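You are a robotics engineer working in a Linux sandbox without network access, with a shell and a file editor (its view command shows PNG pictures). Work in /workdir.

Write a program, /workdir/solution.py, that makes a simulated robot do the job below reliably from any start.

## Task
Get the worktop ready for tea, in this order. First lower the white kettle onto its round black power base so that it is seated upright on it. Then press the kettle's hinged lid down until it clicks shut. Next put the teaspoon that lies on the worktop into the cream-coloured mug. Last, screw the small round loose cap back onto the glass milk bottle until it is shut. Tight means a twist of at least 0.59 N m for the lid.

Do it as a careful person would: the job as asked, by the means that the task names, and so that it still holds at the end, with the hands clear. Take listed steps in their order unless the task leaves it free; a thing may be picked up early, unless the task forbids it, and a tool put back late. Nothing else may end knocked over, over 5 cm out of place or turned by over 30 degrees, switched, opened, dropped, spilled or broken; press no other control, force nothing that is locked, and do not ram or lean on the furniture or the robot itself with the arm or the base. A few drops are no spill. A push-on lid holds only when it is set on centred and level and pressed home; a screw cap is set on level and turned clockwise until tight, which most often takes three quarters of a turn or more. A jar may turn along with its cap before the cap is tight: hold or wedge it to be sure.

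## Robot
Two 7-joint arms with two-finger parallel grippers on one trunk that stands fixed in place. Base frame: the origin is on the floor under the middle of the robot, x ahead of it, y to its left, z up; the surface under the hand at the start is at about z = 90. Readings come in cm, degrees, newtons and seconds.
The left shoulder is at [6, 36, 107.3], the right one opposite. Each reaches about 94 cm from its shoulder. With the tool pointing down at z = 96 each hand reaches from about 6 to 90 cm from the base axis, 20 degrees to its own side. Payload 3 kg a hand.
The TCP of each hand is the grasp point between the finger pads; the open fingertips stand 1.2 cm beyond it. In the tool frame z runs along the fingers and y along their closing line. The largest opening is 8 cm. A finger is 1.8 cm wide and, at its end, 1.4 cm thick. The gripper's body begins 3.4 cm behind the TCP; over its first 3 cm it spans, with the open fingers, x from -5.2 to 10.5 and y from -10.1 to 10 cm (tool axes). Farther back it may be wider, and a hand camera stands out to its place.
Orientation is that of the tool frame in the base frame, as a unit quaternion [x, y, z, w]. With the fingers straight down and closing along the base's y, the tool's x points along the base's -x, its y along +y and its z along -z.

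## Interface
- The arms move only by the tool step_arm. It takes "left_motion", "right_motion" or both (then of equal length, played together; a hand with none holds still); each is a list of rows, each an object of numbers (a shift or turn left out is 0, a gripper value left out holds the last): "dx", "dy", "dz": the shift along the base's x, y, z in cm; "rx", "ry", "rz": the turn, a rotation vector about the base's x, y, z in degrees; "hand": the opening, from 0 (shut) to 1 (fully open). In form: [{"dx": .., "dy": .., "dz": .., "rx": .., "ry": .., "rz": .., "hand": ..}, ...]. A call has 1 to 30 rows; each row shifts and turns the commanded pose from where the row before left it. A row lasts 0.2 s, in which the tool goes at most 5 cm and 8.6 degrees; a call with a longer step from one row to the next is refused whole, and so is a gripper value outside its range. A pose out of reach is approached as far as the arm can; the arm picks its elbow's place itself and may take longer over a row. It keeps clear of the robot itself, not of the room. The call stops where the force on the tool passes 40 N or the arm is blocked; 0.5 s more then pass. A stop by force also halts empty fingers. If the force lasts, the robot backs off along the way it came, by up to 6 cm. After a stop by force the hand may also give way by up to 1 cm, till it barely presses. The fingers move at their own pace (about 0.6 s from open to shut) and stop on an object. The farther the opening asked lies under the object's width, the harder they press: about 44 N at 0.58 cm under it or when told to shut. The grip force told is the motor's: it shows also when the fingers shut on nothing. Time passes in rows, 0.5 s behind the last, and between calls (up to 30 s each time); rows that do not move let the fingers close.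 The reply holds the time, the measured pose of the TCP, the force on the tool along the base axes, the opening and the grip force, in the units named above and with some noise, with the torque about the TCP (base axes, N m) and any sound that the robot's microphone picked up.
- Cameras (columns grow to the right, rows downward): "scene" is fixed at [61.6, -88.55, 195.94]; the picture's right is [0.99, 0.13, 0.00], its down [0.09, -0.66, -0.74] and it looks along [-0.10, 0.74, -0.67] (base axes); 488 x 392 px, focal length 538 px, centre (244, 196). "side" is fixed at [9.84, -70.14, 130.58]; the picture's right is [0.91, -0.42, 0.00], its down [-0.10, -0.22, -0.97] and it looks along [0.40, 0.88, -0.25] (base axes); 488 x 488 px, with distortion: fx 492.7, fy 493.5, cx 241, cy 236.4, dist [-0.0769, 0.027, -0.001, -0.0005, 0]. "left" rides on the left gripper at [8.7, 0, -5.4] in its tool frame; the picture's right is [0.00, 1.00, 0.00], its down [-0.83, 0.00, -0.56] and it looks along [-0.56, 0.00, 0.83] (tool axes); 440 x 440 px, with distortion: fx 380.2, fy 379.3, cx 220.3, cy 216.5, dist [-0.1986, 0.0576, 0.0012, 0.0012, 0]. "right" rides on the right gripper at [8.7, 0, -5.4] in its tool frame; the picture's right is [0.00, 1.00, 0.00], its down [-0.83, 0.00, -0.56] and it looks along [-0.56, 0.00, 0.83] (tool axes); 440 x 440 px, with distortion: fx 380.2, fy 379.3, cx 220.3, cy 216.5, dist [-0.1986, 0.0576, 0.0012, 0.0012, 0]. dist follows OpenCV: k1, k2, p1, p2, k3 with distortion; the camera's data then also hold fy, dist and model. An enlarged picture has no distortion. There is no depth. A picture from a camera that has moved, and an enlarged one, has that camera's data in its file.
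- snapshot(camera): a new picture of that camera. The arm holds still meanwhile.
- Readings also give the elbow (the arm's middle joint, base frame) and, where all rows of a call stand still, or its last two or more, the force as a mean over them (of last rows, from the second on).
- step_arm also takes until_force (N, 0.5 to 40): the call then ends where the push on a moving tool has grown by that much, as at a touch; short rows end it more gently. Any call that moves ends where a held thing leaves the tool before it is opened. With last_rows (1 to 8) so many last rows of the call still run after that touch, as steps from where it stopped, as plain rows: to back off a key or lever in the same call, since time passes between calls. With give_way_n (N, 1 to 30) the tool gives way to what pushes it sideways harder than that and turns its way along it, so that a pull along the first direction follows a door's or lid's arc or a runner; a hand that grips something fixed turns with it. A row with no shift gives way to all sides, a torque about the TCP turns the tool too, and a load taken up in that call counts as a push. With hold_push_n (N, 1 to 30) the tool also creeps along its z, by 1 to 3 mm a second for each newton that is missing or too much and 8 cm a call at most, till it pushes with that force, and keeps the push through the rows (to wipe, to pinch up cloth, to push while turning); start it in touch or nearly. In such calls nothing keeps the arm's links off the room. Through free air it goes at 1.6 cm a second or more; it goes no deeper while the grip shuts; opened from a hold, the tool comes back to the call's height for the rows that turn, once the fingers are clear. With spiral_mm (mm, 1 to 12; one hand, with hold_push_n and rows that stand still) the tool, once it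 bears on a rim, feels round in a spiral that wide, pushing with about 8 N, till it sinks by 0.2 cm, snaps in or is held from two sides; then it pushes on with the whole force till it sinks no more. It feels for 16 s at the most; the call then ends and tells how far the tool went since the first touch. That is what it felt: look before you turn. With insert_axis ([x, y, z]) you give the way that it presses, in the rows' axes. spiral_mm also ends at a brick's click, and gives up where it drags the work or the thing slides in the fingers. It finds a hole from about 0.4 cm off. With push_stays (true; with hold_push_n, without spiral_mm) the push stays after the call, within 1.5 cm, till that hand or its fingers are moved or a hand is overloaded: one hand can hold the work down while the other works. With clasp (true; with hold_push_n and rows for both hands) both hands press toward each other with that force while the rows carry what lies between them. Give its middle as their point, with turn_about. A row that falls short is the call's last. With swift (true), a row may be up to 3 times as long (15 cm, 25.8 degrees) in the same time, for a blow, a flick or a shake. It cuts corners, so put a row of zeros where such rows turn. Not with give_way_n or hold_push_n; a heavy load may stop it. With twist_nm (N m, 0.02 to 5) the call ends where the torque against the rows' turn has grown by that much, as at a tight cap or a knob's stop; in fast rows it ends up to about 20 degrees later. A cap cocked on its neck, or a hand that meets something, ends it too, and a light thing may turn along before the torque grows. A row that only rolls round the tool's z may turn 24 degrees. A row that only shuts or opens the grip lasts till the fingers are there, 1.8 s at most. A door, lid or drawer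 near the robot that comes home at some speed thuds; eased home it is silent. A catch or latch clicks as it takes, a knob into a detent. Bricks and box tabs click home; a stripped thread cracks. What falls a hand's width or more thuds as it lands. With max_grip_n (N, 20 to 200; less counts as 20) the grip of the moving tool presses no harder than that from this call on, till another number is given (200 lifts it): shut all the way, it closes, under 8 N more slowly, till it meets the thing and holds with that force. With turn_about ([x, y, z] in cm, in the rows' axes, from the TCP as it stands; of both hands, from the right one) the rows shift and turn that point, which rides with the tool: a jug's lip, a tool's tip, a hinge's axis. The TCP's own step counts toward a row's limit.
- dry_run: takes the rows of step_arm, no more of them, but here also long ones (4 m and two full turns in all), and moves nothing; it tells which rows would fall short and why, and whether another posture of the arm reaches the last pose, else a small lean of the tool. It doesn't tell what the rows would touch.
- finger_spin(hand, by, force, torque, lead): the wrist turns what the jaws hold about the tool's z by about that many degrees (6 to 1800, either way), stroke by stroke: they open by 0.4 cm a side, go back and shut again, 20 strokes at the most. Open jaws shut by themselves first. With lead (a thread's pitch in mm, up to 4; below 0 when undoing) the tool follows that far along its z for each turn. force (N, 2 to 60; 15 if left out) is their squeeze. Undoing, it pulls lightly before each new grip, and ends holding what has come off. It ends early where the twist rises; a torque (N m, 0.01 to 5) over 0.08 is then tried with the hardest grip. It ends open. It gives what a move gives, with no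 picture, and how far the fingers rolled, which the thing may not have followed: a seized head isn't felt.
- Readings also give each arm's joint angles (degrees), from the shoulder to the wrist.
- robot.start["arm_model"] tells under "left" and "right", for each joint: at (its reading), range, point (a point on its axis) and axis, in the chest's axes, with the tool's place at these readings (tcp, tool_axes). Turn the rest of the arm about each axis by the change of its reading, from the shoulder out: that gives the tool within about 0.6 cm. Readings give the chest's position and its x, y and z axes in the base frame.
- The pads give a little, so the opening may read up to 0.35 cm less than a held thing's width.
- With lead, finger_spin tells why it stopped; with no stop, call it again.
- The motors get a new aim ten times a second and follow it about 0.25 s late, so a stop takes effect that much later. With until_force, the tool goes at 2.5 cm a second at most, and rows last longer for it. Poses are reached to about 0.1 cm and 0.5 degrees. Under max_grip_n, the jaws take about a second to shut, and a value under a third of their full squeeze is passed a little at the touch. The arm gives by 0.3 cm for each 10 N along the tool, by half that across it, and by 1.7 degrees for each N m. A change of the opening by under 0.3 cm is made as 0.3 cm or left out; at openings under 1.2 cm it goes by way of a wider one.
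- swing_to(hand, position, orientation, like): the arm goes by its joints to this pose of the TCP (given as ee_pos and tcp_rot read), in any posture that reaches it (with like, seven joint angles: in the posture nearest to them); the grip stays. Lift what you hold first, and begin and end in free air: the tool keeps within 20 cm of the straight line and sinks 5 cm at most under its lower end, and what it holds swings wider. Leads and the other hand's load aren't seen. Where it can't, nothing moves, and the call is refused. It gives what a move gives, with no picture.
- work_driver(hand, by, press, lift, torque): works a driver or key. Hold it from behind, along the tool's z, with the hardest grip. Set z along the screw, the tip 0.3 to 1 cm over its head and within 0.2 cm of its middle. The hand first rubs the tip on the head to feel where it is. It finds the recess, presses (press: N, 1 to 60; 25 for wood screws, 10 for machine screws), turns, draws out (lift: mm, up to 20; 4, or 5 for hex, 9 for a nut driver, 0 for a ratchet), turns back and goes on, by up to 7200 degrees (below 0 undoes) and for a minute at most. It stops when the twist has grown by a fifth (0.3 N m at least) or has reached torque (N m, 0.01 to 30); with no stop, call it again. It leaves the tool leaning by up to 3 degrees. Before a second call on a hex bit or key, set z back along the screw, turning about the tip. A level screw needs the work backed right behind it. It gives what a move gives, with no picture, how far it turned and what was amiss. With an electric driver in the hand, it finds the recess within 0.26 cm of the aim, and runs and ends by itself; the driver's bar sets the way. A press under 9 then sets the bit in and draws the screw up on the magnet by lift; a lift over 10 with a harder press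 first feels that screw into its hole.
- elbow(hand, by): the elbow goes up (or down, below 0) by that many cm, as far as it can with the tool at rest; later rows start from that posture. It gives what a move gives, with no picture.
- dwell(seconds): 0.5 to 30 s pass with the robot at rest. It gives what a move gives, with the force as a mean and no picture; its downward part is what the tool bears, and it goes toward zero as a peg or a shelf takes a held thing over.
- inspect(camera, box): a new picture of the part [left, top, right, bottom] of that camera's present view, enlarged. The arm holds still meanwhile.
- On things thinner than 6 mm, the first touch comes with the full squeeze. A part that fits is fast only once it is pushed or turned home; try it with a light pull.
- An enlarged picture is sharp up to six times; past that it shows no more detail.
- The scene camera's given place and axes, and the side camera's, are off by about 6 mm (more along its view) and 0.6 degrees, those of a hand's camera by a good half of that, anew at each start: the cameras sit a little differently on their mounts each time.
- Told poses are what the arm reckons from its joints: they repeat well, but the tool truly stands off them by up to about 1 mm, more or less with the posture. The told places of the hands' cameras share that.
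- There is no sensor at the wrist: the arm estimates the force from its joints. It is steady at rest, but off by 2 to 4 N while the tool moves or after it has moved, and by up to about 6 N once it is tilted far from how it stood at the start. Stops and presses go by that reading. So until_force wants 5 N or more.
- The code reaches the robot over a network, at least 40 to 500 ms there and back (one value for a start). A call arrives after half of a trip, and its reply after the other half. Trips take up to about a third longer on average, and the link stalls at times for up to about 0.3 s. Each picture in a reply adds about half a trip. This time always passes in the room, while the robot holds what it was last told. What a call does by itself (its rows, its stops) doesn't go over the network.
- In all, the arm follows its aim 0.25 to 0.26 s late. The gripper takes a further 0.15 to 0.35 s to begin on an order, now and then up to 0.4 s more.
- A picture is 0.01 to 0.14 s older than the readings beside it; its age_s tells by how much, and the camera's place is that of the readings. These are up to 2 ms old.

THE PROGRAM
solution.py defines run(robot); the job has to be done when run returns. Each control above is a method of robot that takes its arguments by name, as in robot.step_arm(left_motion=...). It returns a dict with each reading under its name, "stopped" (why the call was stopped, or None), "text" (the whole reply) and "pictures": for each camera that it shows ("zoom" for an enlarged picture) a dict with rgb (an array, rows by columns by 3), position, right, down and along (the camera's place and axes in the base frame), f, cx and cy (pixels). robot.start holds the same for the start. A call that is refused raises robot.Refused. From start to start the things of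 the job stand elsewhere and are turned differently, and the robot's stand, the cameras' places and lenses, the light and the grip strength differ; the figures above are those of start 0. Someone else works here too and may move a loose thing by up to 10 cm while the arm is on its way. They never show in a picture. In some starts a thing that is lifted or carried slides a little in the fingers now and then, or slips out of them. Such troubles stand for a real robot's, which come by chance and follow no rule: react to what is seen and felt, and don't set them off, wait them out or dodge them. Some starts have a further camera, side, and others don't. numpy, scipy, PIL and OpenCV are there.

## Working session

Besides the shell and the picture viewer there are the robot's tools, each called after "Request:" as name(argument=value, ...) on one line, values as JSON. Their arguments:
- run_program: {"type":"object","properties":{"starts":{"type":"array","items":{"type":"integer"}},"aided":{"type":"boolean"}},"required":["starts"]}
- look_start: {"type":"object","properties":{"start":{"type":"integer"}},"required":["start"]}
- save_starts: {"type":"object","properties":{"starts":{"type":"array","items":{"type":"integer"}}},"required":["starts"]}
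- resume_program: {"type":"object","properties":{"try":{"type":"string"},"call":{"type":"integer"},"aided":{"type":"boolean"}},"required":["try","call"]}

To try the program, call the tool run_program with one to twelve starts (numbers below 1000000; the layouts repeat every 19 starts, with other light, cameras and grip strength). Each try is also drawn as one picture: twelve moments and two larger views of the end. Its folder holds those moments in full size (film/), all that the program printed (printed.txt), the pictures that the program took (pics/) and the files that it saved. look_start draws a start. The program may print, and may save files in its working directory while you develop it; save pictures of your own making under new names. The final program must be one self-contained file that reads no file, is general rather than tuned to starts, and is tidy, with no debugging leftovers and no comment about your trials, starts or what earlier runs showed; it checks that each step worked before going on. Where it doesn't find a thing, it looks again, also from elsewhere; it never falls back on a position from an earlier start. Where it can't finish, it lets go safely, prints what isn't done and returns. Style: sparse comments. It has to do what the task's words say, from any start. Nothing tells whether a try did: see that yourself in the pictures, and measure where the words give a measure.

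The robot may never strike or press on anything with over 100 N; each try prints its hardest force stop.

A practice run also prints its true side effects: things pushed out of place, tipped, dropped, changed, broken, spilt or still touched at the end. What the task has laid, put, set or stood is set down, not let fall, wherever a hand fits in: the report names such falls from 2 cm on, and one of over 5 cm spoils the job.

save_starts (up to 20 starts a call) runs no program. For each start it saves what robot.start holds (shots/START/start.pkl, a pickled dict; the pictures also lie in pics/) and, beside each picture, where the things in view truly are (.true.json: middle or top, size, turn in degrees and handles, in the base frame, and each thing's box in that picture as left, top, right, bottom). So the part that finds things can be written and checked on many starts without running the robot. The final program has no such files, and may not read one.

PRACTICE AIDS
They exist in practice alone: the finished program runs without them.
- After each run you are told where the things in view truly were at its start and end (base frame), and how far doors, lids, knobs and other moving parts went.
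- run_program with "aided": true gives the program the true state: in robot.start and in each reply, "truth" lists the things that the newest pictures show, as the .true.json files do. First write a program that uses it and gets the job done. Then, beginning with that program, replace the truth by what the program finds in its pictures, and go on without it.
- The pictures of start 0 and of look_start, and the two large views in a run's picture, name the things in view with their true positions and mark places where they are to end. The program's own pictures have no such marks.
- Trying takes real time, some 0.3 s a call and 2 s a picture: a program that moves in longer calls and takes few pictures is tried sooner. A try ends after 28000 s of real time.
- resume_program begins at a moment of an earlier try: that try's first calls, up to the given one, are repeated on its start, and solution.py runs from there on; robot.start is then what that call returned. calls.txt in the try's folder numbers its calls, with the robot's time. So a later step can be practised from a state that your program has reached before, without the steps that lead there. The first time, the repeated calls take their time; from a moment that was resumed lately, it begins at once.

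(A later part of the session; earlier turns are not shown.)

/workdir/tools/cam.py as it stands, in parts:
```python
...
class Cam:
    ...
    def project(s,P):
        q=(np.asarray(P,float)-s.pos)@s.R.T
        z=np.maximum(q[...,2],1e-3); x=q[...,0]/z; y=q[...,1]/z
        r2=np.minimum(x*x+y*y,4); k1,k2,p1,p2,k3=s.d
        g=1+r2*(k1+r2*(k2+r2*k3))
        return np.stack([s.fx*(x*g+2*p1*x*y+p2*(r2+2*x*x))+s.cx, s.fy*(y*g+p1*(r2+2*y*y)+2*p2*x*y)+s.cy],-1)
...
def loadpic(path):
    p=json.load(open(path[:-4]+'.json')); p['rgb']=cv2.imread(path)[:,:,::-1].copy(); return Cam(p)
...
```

View /workdir/viz/a.png

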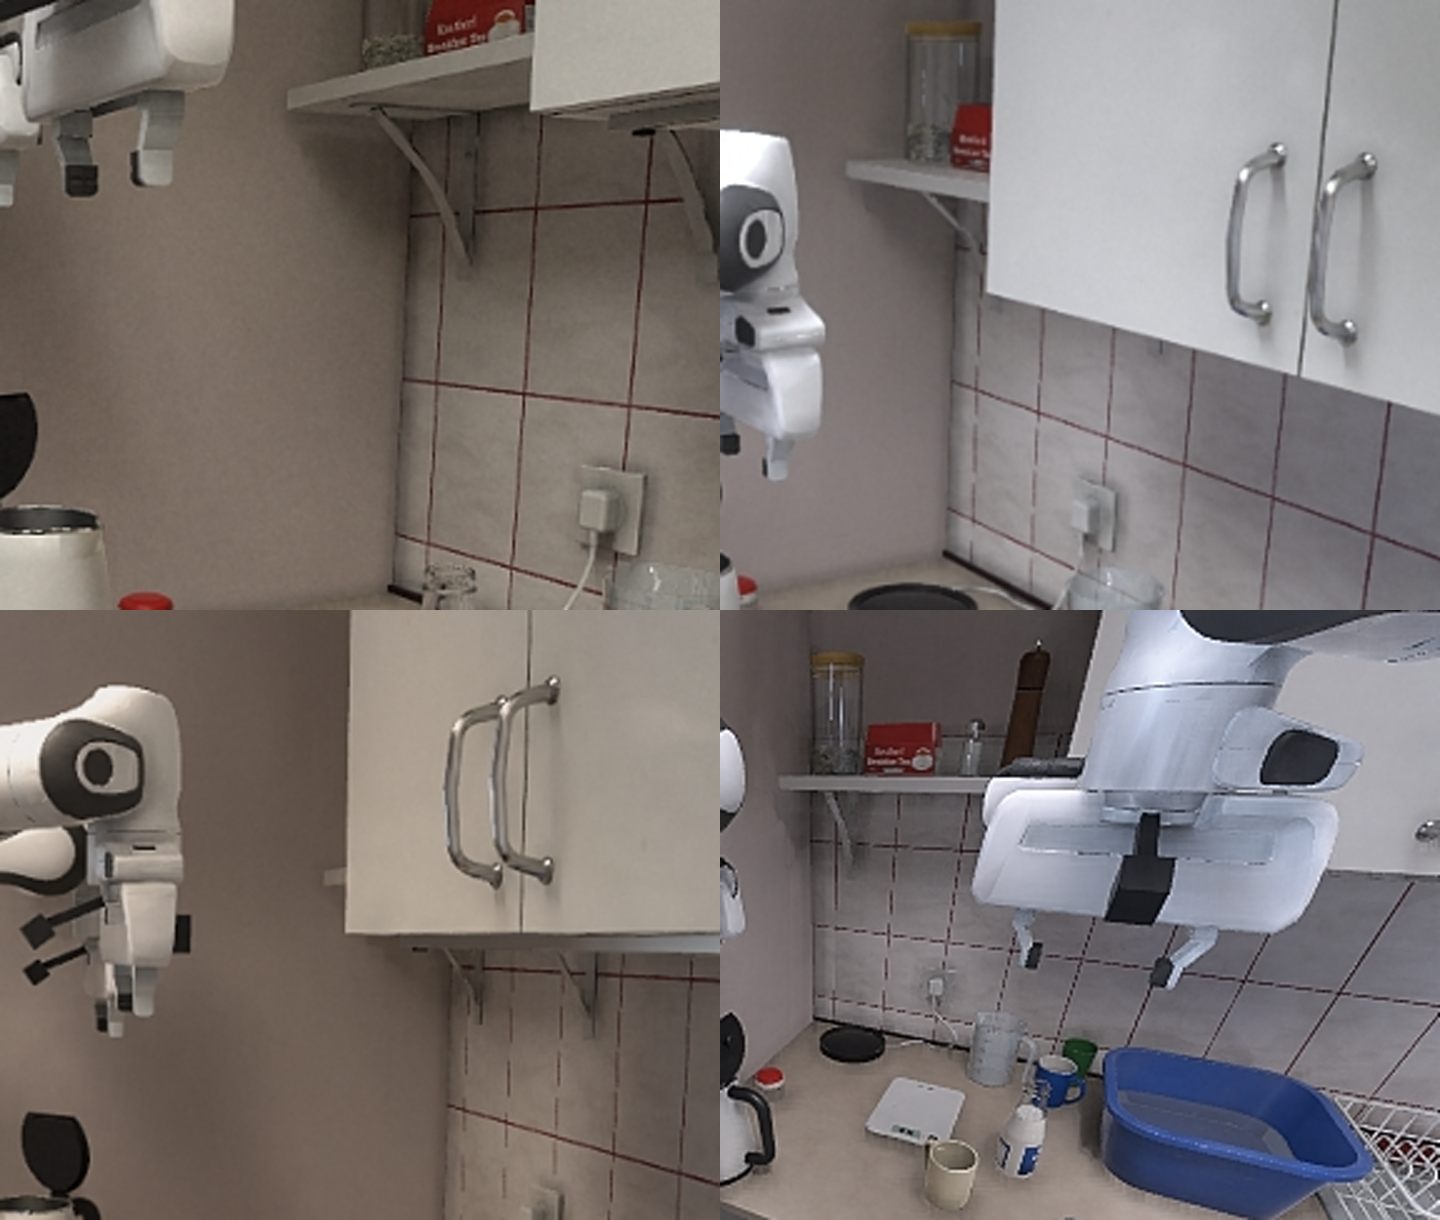

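```bash
cd /workdir; cat > solution.py <<'E'
import os, sys, time, numpy as np
from scipy.spatial.transform import Rotation as Rot
def run(robot):
    print(os.getcwd(), os.path.exists('/workdir/tools/cam.py'), __file__ if '__file__' in globals() else None)
    print([m for m in dir(robot) if not m.startswith('_')])
    t=time.time()
    r=robot.step_arm(left_motion=[{'dx':2}]*3); print(time.time()-t, r.keys(), list(r['pictures'])); print(r['text'])
    t=time.time()
    r=robot.dry_run(left_motion=[{'dx':20,'dz':-20},{'dx':40}]); print(time.time()-t,r)
    t=time.time()
    r=robot.dry_run(left_motion=[{'dx':5,'rz':100},{'rz':100}]); print(time.time()-t,r)
    t=time.time()
    r=robot.snapshot(camera='left'); print(time.time()-t, r.keys(), list(r['pictures'])); print(r['text'])
    t=time.time()
    r=robot.inspect(camera='left',box=[100,0,250,150]); print(time.time()-t, r.keys(), {k:(v if k!='rgb' else v.shape) for k,v in r['pictures']['zoom'].items()}); print(r['text'])
    t=time.time()
    r=robot.swing_to(hand='left',position=[50,35,137],orientation=[0,1,0,0],like=[-30,-16,30,90,0,106,-4]); print(time.time()-t); print(r['text'])
    for k in range(3):
        r=robot.step_arm(left_motion=[{'dx':0.5}]*4); print(r['t'],r['left_joint angles'],r['left_elbow'])
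    r=robot.elbow(hand='left',by=-5); print(r['text'])
    for k in range(3):
        r=robot.step_arm(left_motion=[{'dx':-0.5}]*4); print(r['t'],r['left_joint angles'],r['left_elbow'])
    r=robot.dwell(seconds=1); print(r['text'])
    print(r.get('truth'))
E
```

```text
(no output)
```

Request:
run_program(starts=[0], aided=true)

```text
start 0: the program ran to its end; ended at 21 s after 14 calls; force stops 0; side effects: none; picture: runs/002_start0/film.png
truly, at the start (base frame, cm): kettle middle [48.3, 34.6, 99.8], turned 114.0 degrees; kettle base top [85.2, 36.8, 91.7], turned 149.0 degrees; kettle lid middle [47.4, 36.5, 115.6], turned to 81.8 degrees (shut 0.0, open 82.0); teaspoon middle [44.7, -17.2, 90.7], turned -94.0 degrees; mug middle [41.9, 8.4, 94.7], turned -83.0 degrees; glass milk bottle middle [71.6, 1.5, 99.4], turned 88.0 degrees; crockery cupboard light button middle [83.4, -3.0, 140.6], slid to -0.0 (shut 0.0, open 0.2)
truly, at the end (base frame, cm): kettle middle [48.3, 34.6, 99.8], turned 114.0 degrees; kettle base top [85.2, 36.8, 91.7], turned 149.0 degrees; kettle lid middle [47.4, 36.5, 115.6], turned to 81.8 degrees (shut 0.0, open 82.0); teaspoon middle [44.7, -17.2, 90.7], turned -94.0 degrees; mug middle [41.9, 8.4, 94.7], turned -83.0 degrees; glass milk bottle middle [71.6, 1.5, 99.4], turned 88.0 degrees; crockery cupboard light button middle [83.4, -3.0, 140.6], slid to -0.0 (shut 0.0, open 0.2)
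truly, parts that move: kettle lid turns from 0 (shut) to 82 (open) degrees: 81.8 at the start, 81.8 to 81.8 on the way, 81.8 at the end; crockery cupboard light button slides from 0 (shut) to 2 (open) mm: -0 at the start, -0 to -0 on the way, -0 at the end
t_ee_pos: [40.86, -3.91, 136.56]
right_tcp_rot: [0.0, 1.0, 0.0, 0.0]
right_force: [1.3, 1.3, -0.5]
right_wrist_torque: [-0.05, 0.27, -0.01]
right_gripper_width: 7.99
right_finger_force: 0.0
right_joint angles: [35.9, -8.7, 5.8, 84.4, 0.9, 104.3, 41.9]
right_elbow: [8.2, -33.4, 139.78]
chest position: [0.03, -0.01, 107.31]
chest axes: [[1.0, -0.0001, -0.0001], [0.0001, 1.0, 0.0], [0.0001, 0.0, 1.0]]
15.3 [-99.9, -38.0, 60.7, 79.0, 36.8, 116.5, -26.9] [15.9, 21.2, 134.69]
17.1 [-95.4, -39.6, 56.0, 83.0, 36.2, 116.6, -28.5] [14.4, 20.11, 134.59]
18.8 [-92.6, -42.1, 51.7, 86.5, 36.3, 117.4, -30.7] [13.31, 18.89, 134.21]
t: 20.7
left_ee_pos: [50.02, 35.04, 137.04]
left_tcp_rot: [0.0, 1.0, 0.001, -0.001]
left_force: [0.7, -0.5, 1.3]
left_mean force: [0.73, -0.49, 1.29]
left_wrist_torque: [0.09, 0.07, -0.05]
left_gripper_width: 7.99
left_finger_force: 0.1
left_joint angles: [-92.7, -42.1, 51.8, 86.4, 36.3, 117.4, -30.7]
left_elbow: [13.31, 18.89, 134.21]
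right_ee_pos: [40.85, -3.9, 136.56]
right_tcp_rot: [0.0, 1.0, 0.0, 0.0]
right_force: [0.8, 1.2, -0.2]
right_mean force: [0.9, 1.35, -0.29]
right_wrist_torque: [-0.02, 0.11, -0.06]
right_gripper_width: 7.99
right_finger_force: 0.0
right_joint angles: [35.9, -8.7, 5.8, 84.4, 0.9, 104.3, 41.9]
right_elbow: [8.2, -33.4, 139.78]
chest position: [0.01, -0.01, 107.31]
chest axes: [[1.0, 0.0, 0.0], [0.0, 1.0, 0.0], [0.0, 0.0, 1.0]]
[{'name': 'kettle', 'centre': [48.3, 34.6, 99.8], 'size': [21.9, 15.6, 19.6], 'yaw': 114.0, 'tilt': 0, 'foot_top_z': [90.0, 109.6], 'handles': [[44.6, 43.1, 101.3]]}, {'name': 'kettle base', 'top': [85.2, 36.8, 91.7], 'size': [2.0, 2.0], 'yaw': 149.0}, {'name': 'kettle lid', 'centre': [47.4, 36.5, 115.6], 'handles': [[46.6, 38.5, 117.6]], 'moves': 'turns', 'axis': [-0.92, -0.4, 0.0], 'pivot': [47.1, 37.3, 109.9], 'now': 81.8, 'shut_open': [0.0, 82.0]}, {'name': 'teaspoon', 'centre': [44.7, -17.2, 90.7], 'size': [14.0, 2.9, 1.4], 'yaw': -94.0, 'tilt': 0, 'foot_top_z': [90.0, 91.4], 'handles': [[44.8, -15.3, 90.7]]}, {'name': 'mug', 'centre': [41.9, 8.4, 94.7], 'size': [11.6, 7.8, 9.5], 'yaw': -83.0, 'tilt': 0, 'foot_top_z': [90.0, 99.5], 'handles': [[42.6, 3.1, 95.5]]}, {'name': 'glass milk bottle', 'centre': [71.6, 1.5, 99.4], 'size': [7.2, 7.2, 18.8], 'yaw': 88.0, 'tilt': 0, 'foot_top_z': [90.0, 108.8]}, {'name': 'crockery cupboard light button', 'centre': [83.4, -3.0, 140.6], 'handles': [[83.4, -3.0, 140.4]], 'moves': 'slides', 'axis': [0.0, 0.0, 1.0], 'now': -0.0, 'shut_open': [0.0, 0.2]}]
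```

```bash
cd /workdir; ls runs/002_start0 runs/002_start0/*/; grep -v -E '^(right_|chest)' runs/002_start0/printed.txt | cut -c1-900 | head -75; cat runs/002_start0/calls.txt
```

```text
runs/002_start0:
calls.txt
film
film.png
pics
printed.txt
solution.py

runs/002_start0/film/:
00_0s.png
01_0s.png
02_6s.png
03_6s.png
04_6s.png
05_11s.png
06_11s.png
07_17s.png
08_17s.png
09_17s.png
10_21s.png
11_21s.png

runs/002_start0/pics/:
000_left.json
000_left.png
000_right.json
000_right.png
000_scene.json
000_scene.png
000_side.json
000_side.png
004_left.json
004_left.png
005_zoom.json
005_zoom.png
/workdir/runs/002_start0 True solution.py
['Refused', 'start']
1.5457959175109863 dict_keys(['stopped', 'text', 't', 'left_ee_pos', 'left_tcp_rot', 'left_force', 'left_wrist_torque', 'left_gripper_width', 'left_finger_force', 'left_joint angles', 'left_elbow', 'right_ee_pos', 'right_tcp_rot', 'right_force', 'right_wrist_torque', 'right_gripper_width', 'right_finger_force', 'right_joint angles', 'right_elbow', "left joints allow a turn about the tool's z of", 'chest position', 'chest axes', 'truth', 'pictures']) []
t: 1.3
left_ee_pos: [54.34, 39.71, 137.98]
left_tcp_rot: [0.001, 1.0, 0.0, 0.0]
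left_force: [0.1, -1.7, 2.5]
left_wrist_torque: [0.08, 0.03, 0.09]
left_gripper_width: 7.99
left_finger_force: 0.1
left_joint angles: [0.1, -5.1, -4.1, 78.0, -0.4, 107.1, -4.2]
left_elbow: [11.42, 36.6, 139.49]
left joints allow a turn about the tool's z of: [200.0, -120.0]
1.3058202266693115 {'stopped': None, 'text': 'left hand would fall short: row 2 (row 2: the arm is stretched; short by 34.9 cm and 0.0 degrees; no clear posture reaches the last pose from here)', 'left hand would fall short': 'row 2 (row 2: the arm is stretched; short by 34.9 cm and 0.0 degrees; no clear posture reaches the last pose from here)', 'truth': [{'name': 'kettle', 'centre': [48.3, 34.6, 99.8], 'size': [21.9, 15.6, 19.6], 'yaw': 114.0, 'tilt': 0, 'foot_top_z': [90.0, 109.6], 'handles': [[44.6, 43.1, 101.3]]}, {'name': 'kettle base', 'top': [85.2, 36.8, 91.7], 'size': [2.0, 2.0], 'yaw': 149.0}, {'name': 'kettle lid', 'centre': [47.4, 36.5, 115.6], 'handles': [[46.6, 38.5, 117.6]], 'moves': 'turns', 'axis': [-0.92, -0.4, 0.0], 'pivot': [47.1, 37.3, 109.9], 'now': 81.8, 'shut_open': [0.0, 82.0]}, {'name': 'teaspoon', 'centre': [44.7, -17.2, 90.7], 'size': [14.0, 2.9, 1.4], 'yaw': 
1.8544402122497559 {'stopped': None, 'text': 'left hand would fall short: row 2 (row 2: joint 7 at its end (1 is at the shoulder); short by 0.1 cm and 42.0 degrees; another posture of the arm reaches the last pose)', 'left hand would fall short': 'row 2 (row 2: joint 7 at its end (1 is at the shoulder); short by 0.1 cm and 42.0 degrees; another posture of the arm reaches the last pose)', 'truth': [{'name': 'kettle', 'centre': [48.3, 34.6, 99.8], 'size': [21.9, 15.6, 19.6], 'yaw': 114.0, 'tilt': 0, 'foot_top_z': [90.0, 109.6], 'handles': [[44.6, 43.1, 101.3]]}, {'name': 'kettle base', 'top': [85.2, 36.8, 91.7], 'size':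 [2.0, 2.0], 'yaw': 149.0}, {'name': 'kettle lid', 'centre': [47.4, 36.5, 115.6], 'handles': [[46.6, 38.5, 117.6]], 'moves': 'turns', 'axis': [-0.92, -0.4, 0.0], 'pivot': [47.1, 37.3, 109.9], 'now': 81.8, 'shut_open': [0.0, 82.0]}, {'name': 'teaspoon', 'centre': [44.7, -17.2
1.3639922142028809 dict_keys(['stopped', 'text', 'taken', 'truth', 'pictures']) ['left']
taken
1.528442621231079 dict_keys(['stopped', 'text', '2.57 times; it has an f, cx and cy of its own', 'truth', 'pictures']) {'position': array([ 45.85,  39.78, 143.23]), 'right': array([ 1.5e-03,  1.0e+00, -7.0e-04]), 'down': array([ 0.8264, -0.0009,  0.5631]), 'along': array([ 0.5631, -0.0015, -0.8264]), 'f': 976.5, 'cx': 349.1, 'cy': 612.6, 'age_s': 0.101, 'rgb': (440, 440, 3)}
2.57 times; it has an f, cx and cy of its own
3.2155556678771973
t: 5.6
left_ee_pos: [50.0, 35.06, 137.0]
left_tcp_rot: [0.0, 1.0, 0.001, 0.0]
left_force: [0.2, 0.0, 1.7]
left_wrist_torque: [0.01, 0.13, 0.17]
left_gripper_width: 7.99
left_finger_force: 0.0
left_joint angles: [-29.5, -16.1, 23.9, 89.5, 6.6, 105.1, -4.7]
left_elbow: [6.3, 32.4, 139.79]
7.4 [-29.1, -12.0, 25.1, 85.7, 5.2, 105.2, -3.2] [8.3, 33.31, 139.8]
9.1 [-28.7, -8.1, 26.2, 81.9, 3.6, 105.3, -1.7] [10.29, 34.22, 139.61]
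10.8 [-27.9, -3.5, 27.4, 77.2, 1.6, 105.9, -0.1] [12.58, 35.21, 139.3]
t: 13.6
left_ee_pos: [56.0, 35.03, 137.02]
left_tcp_rot: [0.0, 1.0, 0.0, -0.001]
left_force: [1.0, -0.8, 0.8]
left_wrist_torque: [-0.01, 0.18, -0.02]
left_gripper_width: 7.99
left_finger_force: 0.0
left_joint angles: [-104.7, -35.8, 66.4, 74.6, 36.7, 116.2, -24.8]
left_elbow: [17.3, 22.6, 134.9]
15.3 [-99.9, -38.0, 60.7, 79.0, 36.8, 116.5, -26.9] [15.9, 21.2, 134.69]
17.1 [-95.4, -39.6, 56.0, 83.0, 36.2, 116.6, -28.5] [14.4, 20.11, 134.59]
18.8 [-92.6, -42.1, 51.7, 86.5, 36.3, 117.4, -30.7] [13.31, 18.89, 134.21]
t: 20.7
left_ee_pos: [50.02, 35.04, 137.04]
left_tcp_rot: [0.0, 1.0, 0.001, -0.001]
left_force: [0.7, -0.5, 1.3]
left_mean force: [0.73, -0.49, 1.29]
left_wrist_torque: [0.09, 0.07, -0.05]
left_gripper_width: 7.99
left_finger_force: 0.1
left_joint angles: [-92.7, -42.1, 51.8, 86.4, 36.3, 117.4, -30.7]
left_elbow: [13.31, 18.89, 134.21]
[{'name': 'kettle', 'centre': [48.3, 34.6, 99.8], 'size': [21.9, 15.6, 19.6], 'yaw': 114.0, 'tilt': 0, 'foot_top_z': [90.0, 109.6], 'handles': [[44.6, 43.1, 101.3]]}, {'name': 'kettle base', 'top': [85.2, 36.8, 91.7], 'size': [2.0, 2.0], 'yaw': 149.0}, {'name': 'kettle lid', 'centre': [47.4, 36.5, 115.6], 'handles': [[46.6, 38.5, 117.6]], 'moves': 'turns', 'axis': [-0.92, -0.4, 0.0], 'pivot': [47.1, 37.3, 109.9], 'now': 81.8, 'shut_open': [0.0, 82.0]}, {'name': 'teaspoon', 'centre': [44.7, -17.2, 90.7], 'size': [14.0, 2.9, 1.4], 'yaw': -94.0, 'tilt': 0, 'foot_top_z': [90.0, 91.4], 'handles': [[44.8, -15.3, 90.7]]}, {'name': 'mug', 'centre': [41.9, 8.4, 94.7], 'size': [11.6, 7.8, 9.5], 'yaw': -83.0, 'tilt': 0, 'foot_top_z': [90.0, 99.5], 'handles': [[42.6, 3.1, 95.5]]}, {'name': 'glass milk bottle', 'centre': [71.6, 1.5, 99.4], 'size': [7.2, 7.2, 18.8], 'yaw': 88.0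, 'tilt': 0, 'foot_top_z
1 1.3 s step_arm
2 1.8 s dry_run
3 2.4 s dry_run
4 2.8 s snapshot
5 3.5 s inspect
6 5.6 s swing_to
7 7.4 s step_arm
8 9.1 s step_arm
9 10.8 s step_arm
10 13.6 s elbow
11 15.3 s step_arm
12 17.1 s step_arm
13 18.8 s step_arm
14 20.7 s dwell
```

```bash
cd /workdir; cat > solution.py <<'E'
import os, sys, time, numpy as np
def run(robot):
    for b in ([170,110,310,290],[180,235,250,305],[320,225,400,345],[195,315,295,400],[375,170,465,240],[130,0,280,150]):
        w=max(b[2]-b[0],b[3]-b[1]); cx=(b[0]+b[2])//2; cy=(b[1]+b[3])//2+48
        robot.inspect(camera='side',box=[cx-w//2,cy-w//2,cx+w//2,cy+w//2])
E
```

```text
(no output)
```

Request:
run_program(starts=[2])

```text
start 2: the program ran to its end; ended at 1 s after 6 calls; force stops 0; side effects: none; picture: runs/003_start2/film.png
truly, at the start (base frame, cm): kettle middle [42.5, 33.0, 99.8], turned 3.0 degrees; kettle base top [92.0, 57.0, 91.7], turned -136.0 degrees; kettle lid middle [44.7, 33.1, 115.6], turned to 81.8 degrees (shut 0.0, open 82.0); teaspoon middle [42.9, 2.0, 90.7], turned -35.0 degrees; mug middle [37.7, 16.4, 94.7], turned -118.0 degrees; glass milk bottle middle [65.6, 6.2, 99.4], turned 92.0 degrees
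truly, at the end (base frame, cm): kettle middle [42.5, 33.0, 99.8], turned 3.0 degrees; kettle base top [92.0, 57.0, 91.7], turned -136.0 degrees; kettle lid middle [44.7, 33.1, 115.6], turned to 81.8 degrees (shut 0.0, open 82.0); teaspoon middle [42.9, 2.0, 90.7], turned -35.0 degrees; mug middle [37.7, 16.4, 94.7], turned -118.0 degrees; glass milk bottle middle [65.6, 6.2, 99.4], turned 92.0 degrees
truly, parts that move: kettle lid turns from 0 (shut) to 82 (open) degrees: 81.8 at the start, 81.8 to 81.8 on the way, 81.8 at the end
```

```bash
cd /workdir; cat > tools/grid.py <<'E'
import sys,cv2,numpy as np,glob
def grid(ims,cols,size=None):
    if size: ims=[cv2.resize(i,(size,int(i.shape[0]*size/i.shape[1])),interpolation=cv2.INTER_AREA if size<i.shape[1] else cv2.INTER_CUBIC) for i in ims]
    h=max(i.shape[0] for i in ims); w=max(i.shape[1] for i in ims)
    rows=(len(ims)+cols-1)//cols
    o=np.zeros((rows*h,cols*w,3),np.uint8)
    for k,i in enumerate(ims): o[k//cols*h:k//cols*h+i.shape[0],k%cols*w:k%cols*w+i.shape[1]]=i
    return o
if __name__=='__main__':
    cols=int(sys.argv[1]); size=int(sys.argv[2]); fs=sys.argv[3:]
    ims=[]
    for f in fs:
        i=cv2.imread(f); cv2.putText(i,f.split('/')[-1][:-4],(3,14),0,0.5,(0,255,255),1); ims.append(i)
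    cv2.imwrite('/workdir/viz/a.png',grid(ims,cols,size))
E
python3 tools/grid.py 3 488 runs/003_start2/pics/*zoom.png
```

```text
(no output)
```

View /workdir/viz/a.png

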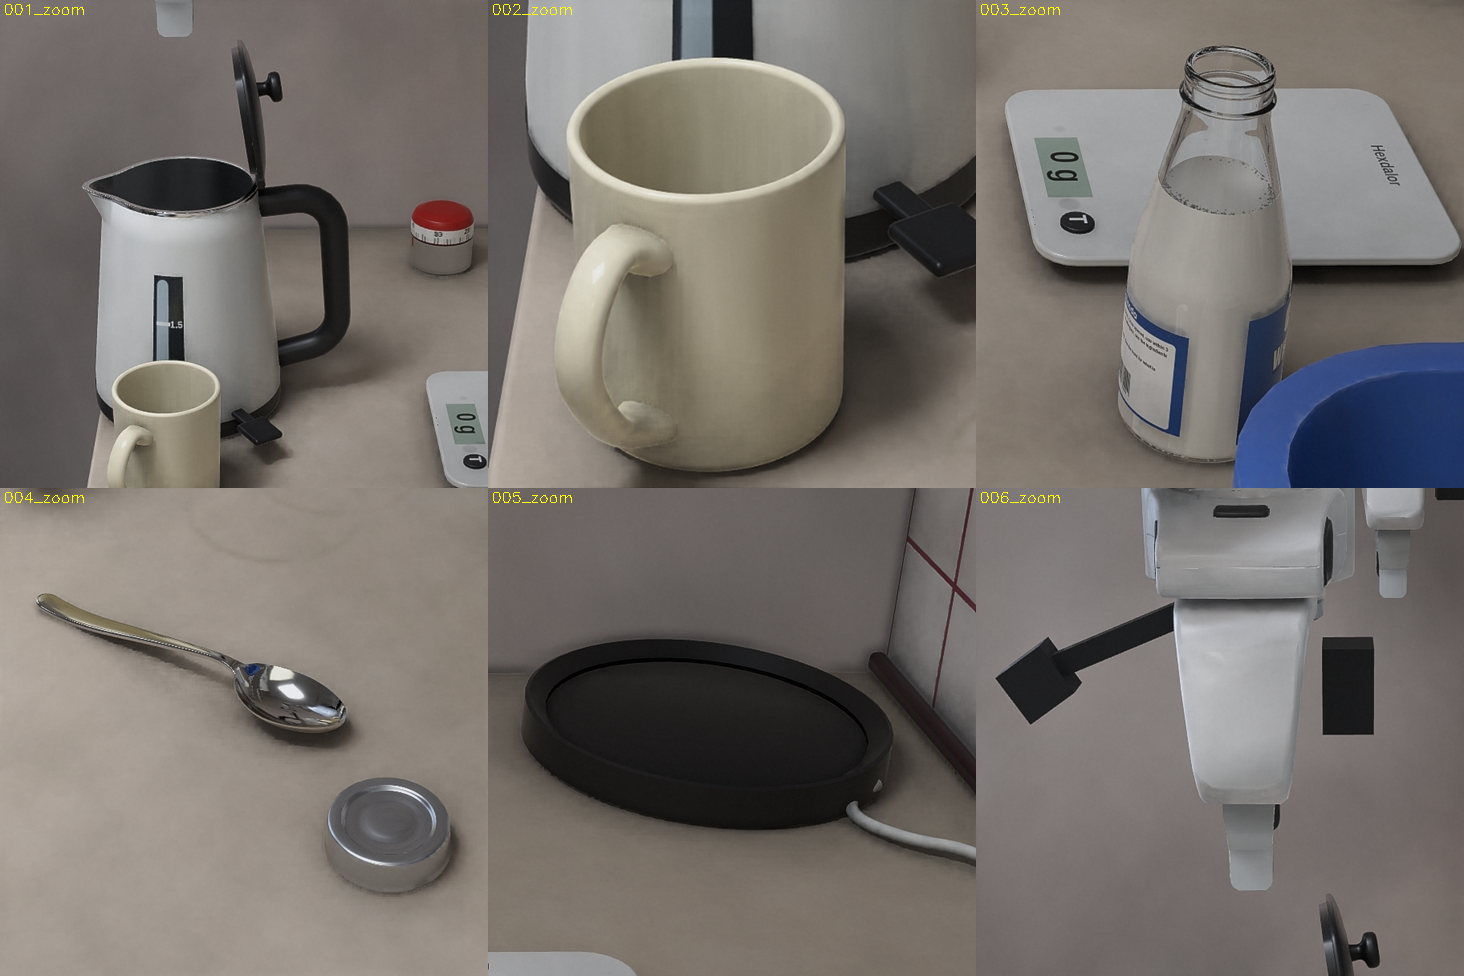

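```bash
cd /workdir; cat >> tools/cam.py <<'E'
def plane_view(cam,origin,u,v,ur,vr,ppc,step=2):
    us=np.arange(ur[0],ur[1],1/ppc); vs=np.arange(vr[1],vr[0],-1/ppc)
    U,V=np.meshgrid(us,vs); P=np.asarray(origin)+U[...,None]*np.asarray(u)+V[...,None]*np.asarray(v)
    m=cam.project(P).astype(np.float32)
    im=cv2.remap(cam.rgb,m[...,0],m[...,1],cv2.INTER_CUBIC)
    im=(255*(im/255.)**0.7).astype(np.uint8)
    o=im.copy()
    for a in range(int(np.ceil(ur[0]/step))*step,int(ur[1])+1,step):
        x=int(round((a-ur[0])*ppc)); cv2.line(o,(x,0),(x,o.shape[0]),(0,255,255),1); cv2.putText(im,str(a),(x+1,10),0,0.4,(255,255,0),1)
    for a in range(int(np.ceil(vr[0]/step))*step,int(vr[1])+1,step):
        y=int(round((vr[1]-a)*ppc)); cv2.line(o,(0,y),(o.shape[1],y),(0,255,255),1); cv2.putText(im,str(a),(0,y-1),0,0.4,(255,255,0),1)
    return cv2.addWeighted(im,0.8,o,0.2,0)[:,:,::-1].copy()
E
python3 - <<'E'
import sys; sys.path.insert(0,'/workdir/tools')
from cam import *
from grid import grid
c=loadpic('runs/003_start2/pics/001_zoom.png'); print(c.pos)
y=np.radians(3); h=np.array([np.cos(y),np.sin(y),0])
a=plane_view(c,np.array([42.5,33,90])-3.15*h,h,[0,0,1],(-11,17),(-2,34),22)
c=loadpic('runs/003_start2/pics/003_zoom.png'); o=np.array([65.6,6.2,90]); d=o-c.pos; d[2]=0; d/=np.linalg.norm(d)
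b=plane_view(c,o,[d[1],-d[0],0],[0,0,1],(-6,6),(-2,21),34,1)
cv2.imwrite('viz/a.png',np.hstack([a[:780],b[:780]]))
E
```

```text
[ 44.7  -73.96 154.36]
```

View /workdir/viz/a.png

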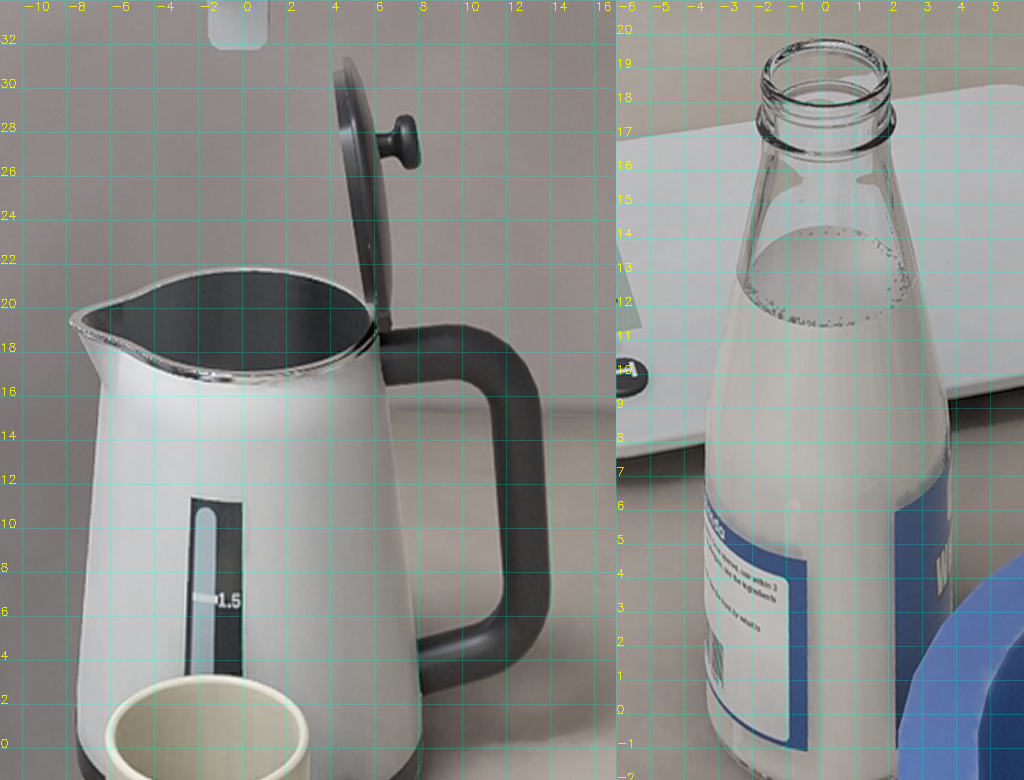

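```bash
cd /workdir; mkdir -p exp; cat > exp/lib.py <<'E'
import numpy as np, sys
sys.path.insert(0,'/workdir/tools')
from scipy.spatial.transform import Rotation as Rot
from cam import *
Z=np.array([0,0,1.])
def unit(v): v=np.asarray(v,float); return v/np.linalg.norm(v)
def hd(deg): return np.array([np.cos(np.radians(deg)),np.sin(np.radians(deg)),0])
def tool(az,tilt,roll=0):
    """fingers lean from straight down toward azimuth az by tilt; roll 0: camera on the near/under side"""
    R0=np.diag([-1.,1,-1])
    return (Rot.from_euler('z',az,degrees=True)*Rot.from_euler('y',-tilt,degrees=True)).as_matrix()@R0@Rot.from_euler('z',roll,degrees=True).as_matrix()
class B:
    def __init__(s,robot):
        s.robot=robot; s.r=dict(robot.start); s.log=[]
    def call(s,name,**k):
        r=getattr(s.robot,name)(**k); s.r.update(r); s.last=r; return r
    def pos(s,h): return np.array(s.r[h+'_ee_pos'])
    def rot(s,h): return Rot.from_quat(s.r[h+'_tcp_rot']).as_matrix()
    def q(s,h): return np.array(s.r[h+'_joint angles'])
    def show(s,h,tag=''):
        r=s.last
        extra={k:v for k,v in r.items() if not k.startswith(('left_','right_','chest','truth','pictures','text','left joints','right joints')) and k not in('t','stopped')}
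        print(tag,'t',r.get('t'),'p',s.pos(h),'F',r.get(h+'_mean force',r.get(h+'_force')),'T',r.get(h+'_wrist_torque'),'w',r.get(h+'_gripper_width'),'ff',r.get(h+'_finger_force'),'q',np.round(s.q(h)).astype(int).tolist(),'STOP' if r['stopped'] else '',r['stopped'] or '',extra or '')
    def move(s,h,p=None,R=None,step=3.,turn=7.,hand=None,**k):
        dp=np.zeros(3) if p is None else np.asarray(p)-s.pos(h)
        dr=np.zeros(3) if R is None else np.degrees(Rot.from_matrix(R@s.rot(h).T).as_rotvec())
        n=int(max(1,np.ceil(np.linalg.norm(dp)/step),np.ceil(np.linalg.norm(dr)/turn)))
        row=dict(zip(('dx','dy','dz','rx','ry','rz'),map(float,np.r_[dp,dr]/n)))
        if hand is not None: row['hand']=hand
        while n>0:
            m=min(n,30); n-=m
            r=s.call('step_arm',**{h+'_motion':[row]*m},**k)
            if r['stopped']: break
        return r
    def grip(s,h,v,**k): return s.call('step_arm',**{h+'_motion':[{'hand':v},{},{},{}]},**k)
    def swing(s,h,p,R,like=None):
        k={} if like is None else {'like':[float(x) for x in like]}
        return s.call('swing_to',hand=h,position=[float(x) for x in p],orientation=[float(x) for x in Rot.from_matrix(R).as_quat()],**k)
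    def snap(s,c): return Cam(s.call('snapshot',camera=c)['pictures'][c])
    def zoom(s,c,P,rad):
        cam=Cam(s.robot.start['pictures'][c]) if c in('side','scene') else s.snap(c)
        u=cam.project(P); w=rad*cam.fx/np.linalg.norm(P-cam.pos)
        H,W=cam.rgb.shape[:2]; w=min(w,H/2-1); u=np.clip(u,w,[W-w,H-w])
        return Cam(s.call('inspect',camera=c,box=[int(u[0]-w),int(u[1]-w),int(u[0]+w),int(u[1]+w)])['pictures']['zoom'])
    def thing(s,n):
        for t in s.r['truth']:
            if t['name']==n: return t
E
cat > solution.py <<'E'
import sys; sys.path.insert(0,'/workdir/exp')
from lib import *
def run(robot):
    b=B(robot); h='left'
    k=b.thing('kettle'); d=hd(k['yaw']); ax=np.array([*k['centre'][:2],90])-3.1*d
    R=tool(k['yaw']+180,35,180)
    def kt(): 
        b.zoom('side',ax+10*Z,25); k=b.thing('kettle'); print('   kettle',k['centre'],k['yaw'],k['tilt'],b.thing('kettle lid')['now'])
    g=ax+11.4*d+17.0*Z
    b.swing(h,g-R[:,2]*8+Z*12,R,like=[0,-30,0,140,0,150,-170]); b.show(h,'swing')
    b.move(h,g-R[:,2]*8,R,hand=0.7); b.show(h,'pre'); b.snap(h)
    b.move(h,g,R,step=1.5); b.show(h,'at')
    b.call('dwell',seconds=1); b.show(h,'dwell')
    b.grip(h,0); b.show(h,'grip'); kt()
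    for i in range(4):
        b.move(h,b.pos(h)+Z*[1,1,2,4][i],step=0.5); b.call('dwell',seconds=1); b.show(h,'lift'); kt()
    b.snap(h)
    b.call('dwell',seconds=10); b.show(h,'lift'); kt()
    b.move(h,g,step=0.5); b.show(h,'down'); kt()
    b.grip(h,0.7); b.show(h,'open'); kt()
    b.move(h,g-R[:,2]*8,R)
E
```

```text
(no output)
```

Request:
run_program(starts=[7], aided=true)

```text
start 7: the program ran to its end; ended at 59 s after 28 calls; force stops 1, the hardest at 44 N; side effects: none; picture: runs/004_start7/film.png
truly, at the start (base frame, cm): kettle middle [50.7, 22.4, 99.8], turned -176.0 degrees; kettle base top [98.9, 45.3, 91.7], turned -55.0 degrees; kettle lid middle [48.5, 22.1, 115.6], turned to 81.8 degrees (shut 0.0, open 82.0); teaspoon middle [61.8, -24.2, 90.7], turned -166.0 degrees; mug middle [49.9, -2.9, 94.7], turned -38.0 degrees; glass milk bottle middle [74.6, -8.1, 99.4], turned 72.0 degrees; lid middle [60.0, -17.0, 90.6], turned -90.0 degrees
truly, at the end (base frame, cm): kettle middle [50.7, 22.4, 99.8], turned -176.0 degrees; kettle base top [98.9, 45.3, 91.7], turned -55.0 degrees; kettle lid middle [48.5, 22.1, 115.6], turned to 81.9 degrees (shut 0.0, open 82.0); teaspoon middle [61.8, -24.2, 90.7], turned -166.0 degrees; mug middle [49.9, -2.9, 94.7], turned -38.0 degrees; glass milk bottle middle [74.6, -8.1, 99.4], turned 72.0 degrees; kettle switch middle [47.5, 31.8, 92.2], turned to 0.0 degrees (shut 0.0, open 14.0); kitchen scale tare button middle [71.9, 9.5, 91.9], slid to -0.0 (shut 0.0, open 0.2); lid middle [60.0, -17.0, 90.6], turned -90.0 degrees
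truly, parts that move: kettle lid turns from 0 (shut) to 82 (open) degrees: 81.8 at the start, 80 to 81.9 on the way, 81.9 at the end; kettle switch turns from 0 (shut) to 14 (open) degrees: 0 at the start, 0 to 0 on the way, 0 at the end; kitchen scale tare button slides from 0 (shut) to 2 (open) mm: -0 at the start, -0 to -0 on the way, -0 at the end
0.01] w 5.6 ff 0.1 q [35, -43, -3, 126, -22, 87, -58]   {'hardest press of base, trunk or arm so far': '36 N', 'stops so far': 3}
grip t 11.5 p [ 38.96  24.36 131.29] F [-0.74, 0.85, 0.17] T [-0.07, -0.09, -0.01] w 0.0 ff 34.5 q [35, -43, -3, 126, -22, 87, -58]   {'hardest press of base, trunk or arm so far': '36 N', 'stops so far': 3}
   kettle [50.7, 22.4, 99.8] -176.0 0 81.8
lift t 15.1 p [ 38.94  24.38 132.29] F [-1.21, 0.4, -0.88] T [-0.04, -0.13, -0.08] w 0.0 ff 34.7 q [35, -42, -2, 124, -22, 88, -59]   {'hardest press of base, trunk or arm so far': '36 N', 'stops so far': 3}
   kettle [50.7, 22.4, 99.8] -176.0 0 81.8
lift t 18.8 p [ 38.94  24.38 133.26] F [-1.15, 0.63, -1.55] T [0.06, -0.1, 0.0] w 0.0 ff 34.9 q [35, -41, -2, 122, -22, 89, -59]   {'hardest press of base, trunk or arm so far': '36 N', 'stops so far': 3}
   kettle [50.7, 22.4, 99.8] -176.0 0 81.8
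lift t 22.8 p [ 38.9   24.36 135.29] F [-0.87, -0.7, -1.75] T [0.11, -0.09, 0.08] w 0.0 ff 34.5 q [35, -40, -2, 118, -22, 92, -60]   {'hardest press of base, trunk or arm so far': '36 N', 'stops so far': 3}
   kettle [50.7, 22.4, 99.8] -176.0 0 81.8
lift t 27.7 p [ 38.94  24.36 139.3 ] F [-1.9, -0.56, -1.49] T [0.07, -0.2, 0.01] w 0.0 ff 34.8 q [34, -37, -1, 110, -22, 96, -62]   {'hardest press of base, trunk or arm so far': '36 N', 'stops so far': 3}
   kettle [50.7, 22.4, 99.8] -176.0 0 81.8
lift t 39.5 p [ 38.94  24.36 139.3 ] F [-1.91, -0.53, -1.55] T [0.09, -0.19, 0.02] w 0.0 ff 34.3 q [34, -37, -1, 110, -22, 96, -62]   {'hardest press of base, trunk or arm so far': '36 N', 'stops so far': 3}
   kettle [50.7, 22.4, 99.8] -176.0 0 81.8
down t 53.6 p [ 41.91  21.87 112.76] F [-1.4, -1.2, 0.1] T [0.16, -0.14, 0.0] w 1.01 ff 0.0 q [33, -40, -3, 153, -29, 55, -45] STOP stopped in row 30 (left hand): the force on the tool passed its limit at 44 N (the readings are from after the stop); the commanded pose is now the measured one {'hardest press of base, trunk or arm so far': '36 N', 'stops so far': '4, the hardest at 44 N', 'stopped in row 30 (left hand)': 'the force on the tool passed its limit at 44 N (the readings are from after the stop); the commanded pose is now the measured one'}
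   kettle [50.7, 22.4, 99.8] -176.0 0 80.0
open t 56.5 p [ 41.85  21.91 112.78] F [-0.25, -1.18, 2.01] T [0.2, -0.06, 0.08] w 5.6 ff 0.1 q [33, -40, -3, 152, -29, 56, -46]   {'hardest press of base, trunk or arm so far': '36 N', 'stops so far': '4, the hardest at 44 N'}
   kettle [50.7, 22.4, 99.8] -176.0 0 80.6
```

```bash
cd /workdir; head -4 runs/004_start7/printed.txt | cut -c1-900
```

```text
swing t 3.4 p [ 38.93  24.68 133.7 ] F [-0.1, 0.0, 0.1] T [-0.01, -0.03, 0.09] w 8.01 ff 0.1 q [37, -40, -4, 120, -22, 92, -49] STOP stopped (left hand): the arm was blocked (forearm on something outside); the commanded pose is now the measured one {'the left forearm leant on something, up to 70 N': '', 'hardest press of base, trunk or arm so far': '31 N', 'stops so far': 1, 'stopped (left hand)': 'the arm was blocked (forearm on something outside); the commanded pose is now the measured one'}
pre t 4.8 p [ 38.9   24.36 131.76] F [-1.2, 0.1, 0.6] T [0.03, -0.05, 0.01] w 5.6 ff 0.0 q [39, -42, -5, 125, -24, 88, -55] STOP stopped in row 3 (left hand): the arm was blocked (forearm on something outside); the commanded pose is now the measured one {'the left forearm leant on something, up to 28 N': '', 'hardest press of base, trunk or arm so far': '31 N', 'stops so far': 2, 'stopped in row 3 (left hand)': 'the arm was blocked (forearm on something outside); the commanded pose is now the measured one'}
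at t 7.3 p [ 38.97  24.39 131.28] F [-0.4, 0.8, 0.2] T [-0.07, 0.05, -0.01] w 5.6 ff 0.1 q [35, -42, -3, 126, -22, 87, -58] STOP stopped in row 2 (left hand): the arm was blocked (forearm on something outside); the commanded pose is now the measured one {'the left forearm leant on something, up to 37 N': '', 'hardest press of base, trunk or arm so far': '36 N', 'stops so far': 3, 'stopped in row 2 (left hand)': 'the arm was blocked (forearm on something outside); the commanded pose is now the measured one'}
dwell t 9.1 p [ 38.96  24.36 131.29] F [-0.72, 0.88, 0.18] T [-0.07, -0.1, -0.01] w 5.6 ff 0.1 q [35, -43, -3, 126, -22, 87, -58]   {'hardest press of base, trunk or arm so far': '36 N', 'stops so far': 3}
```

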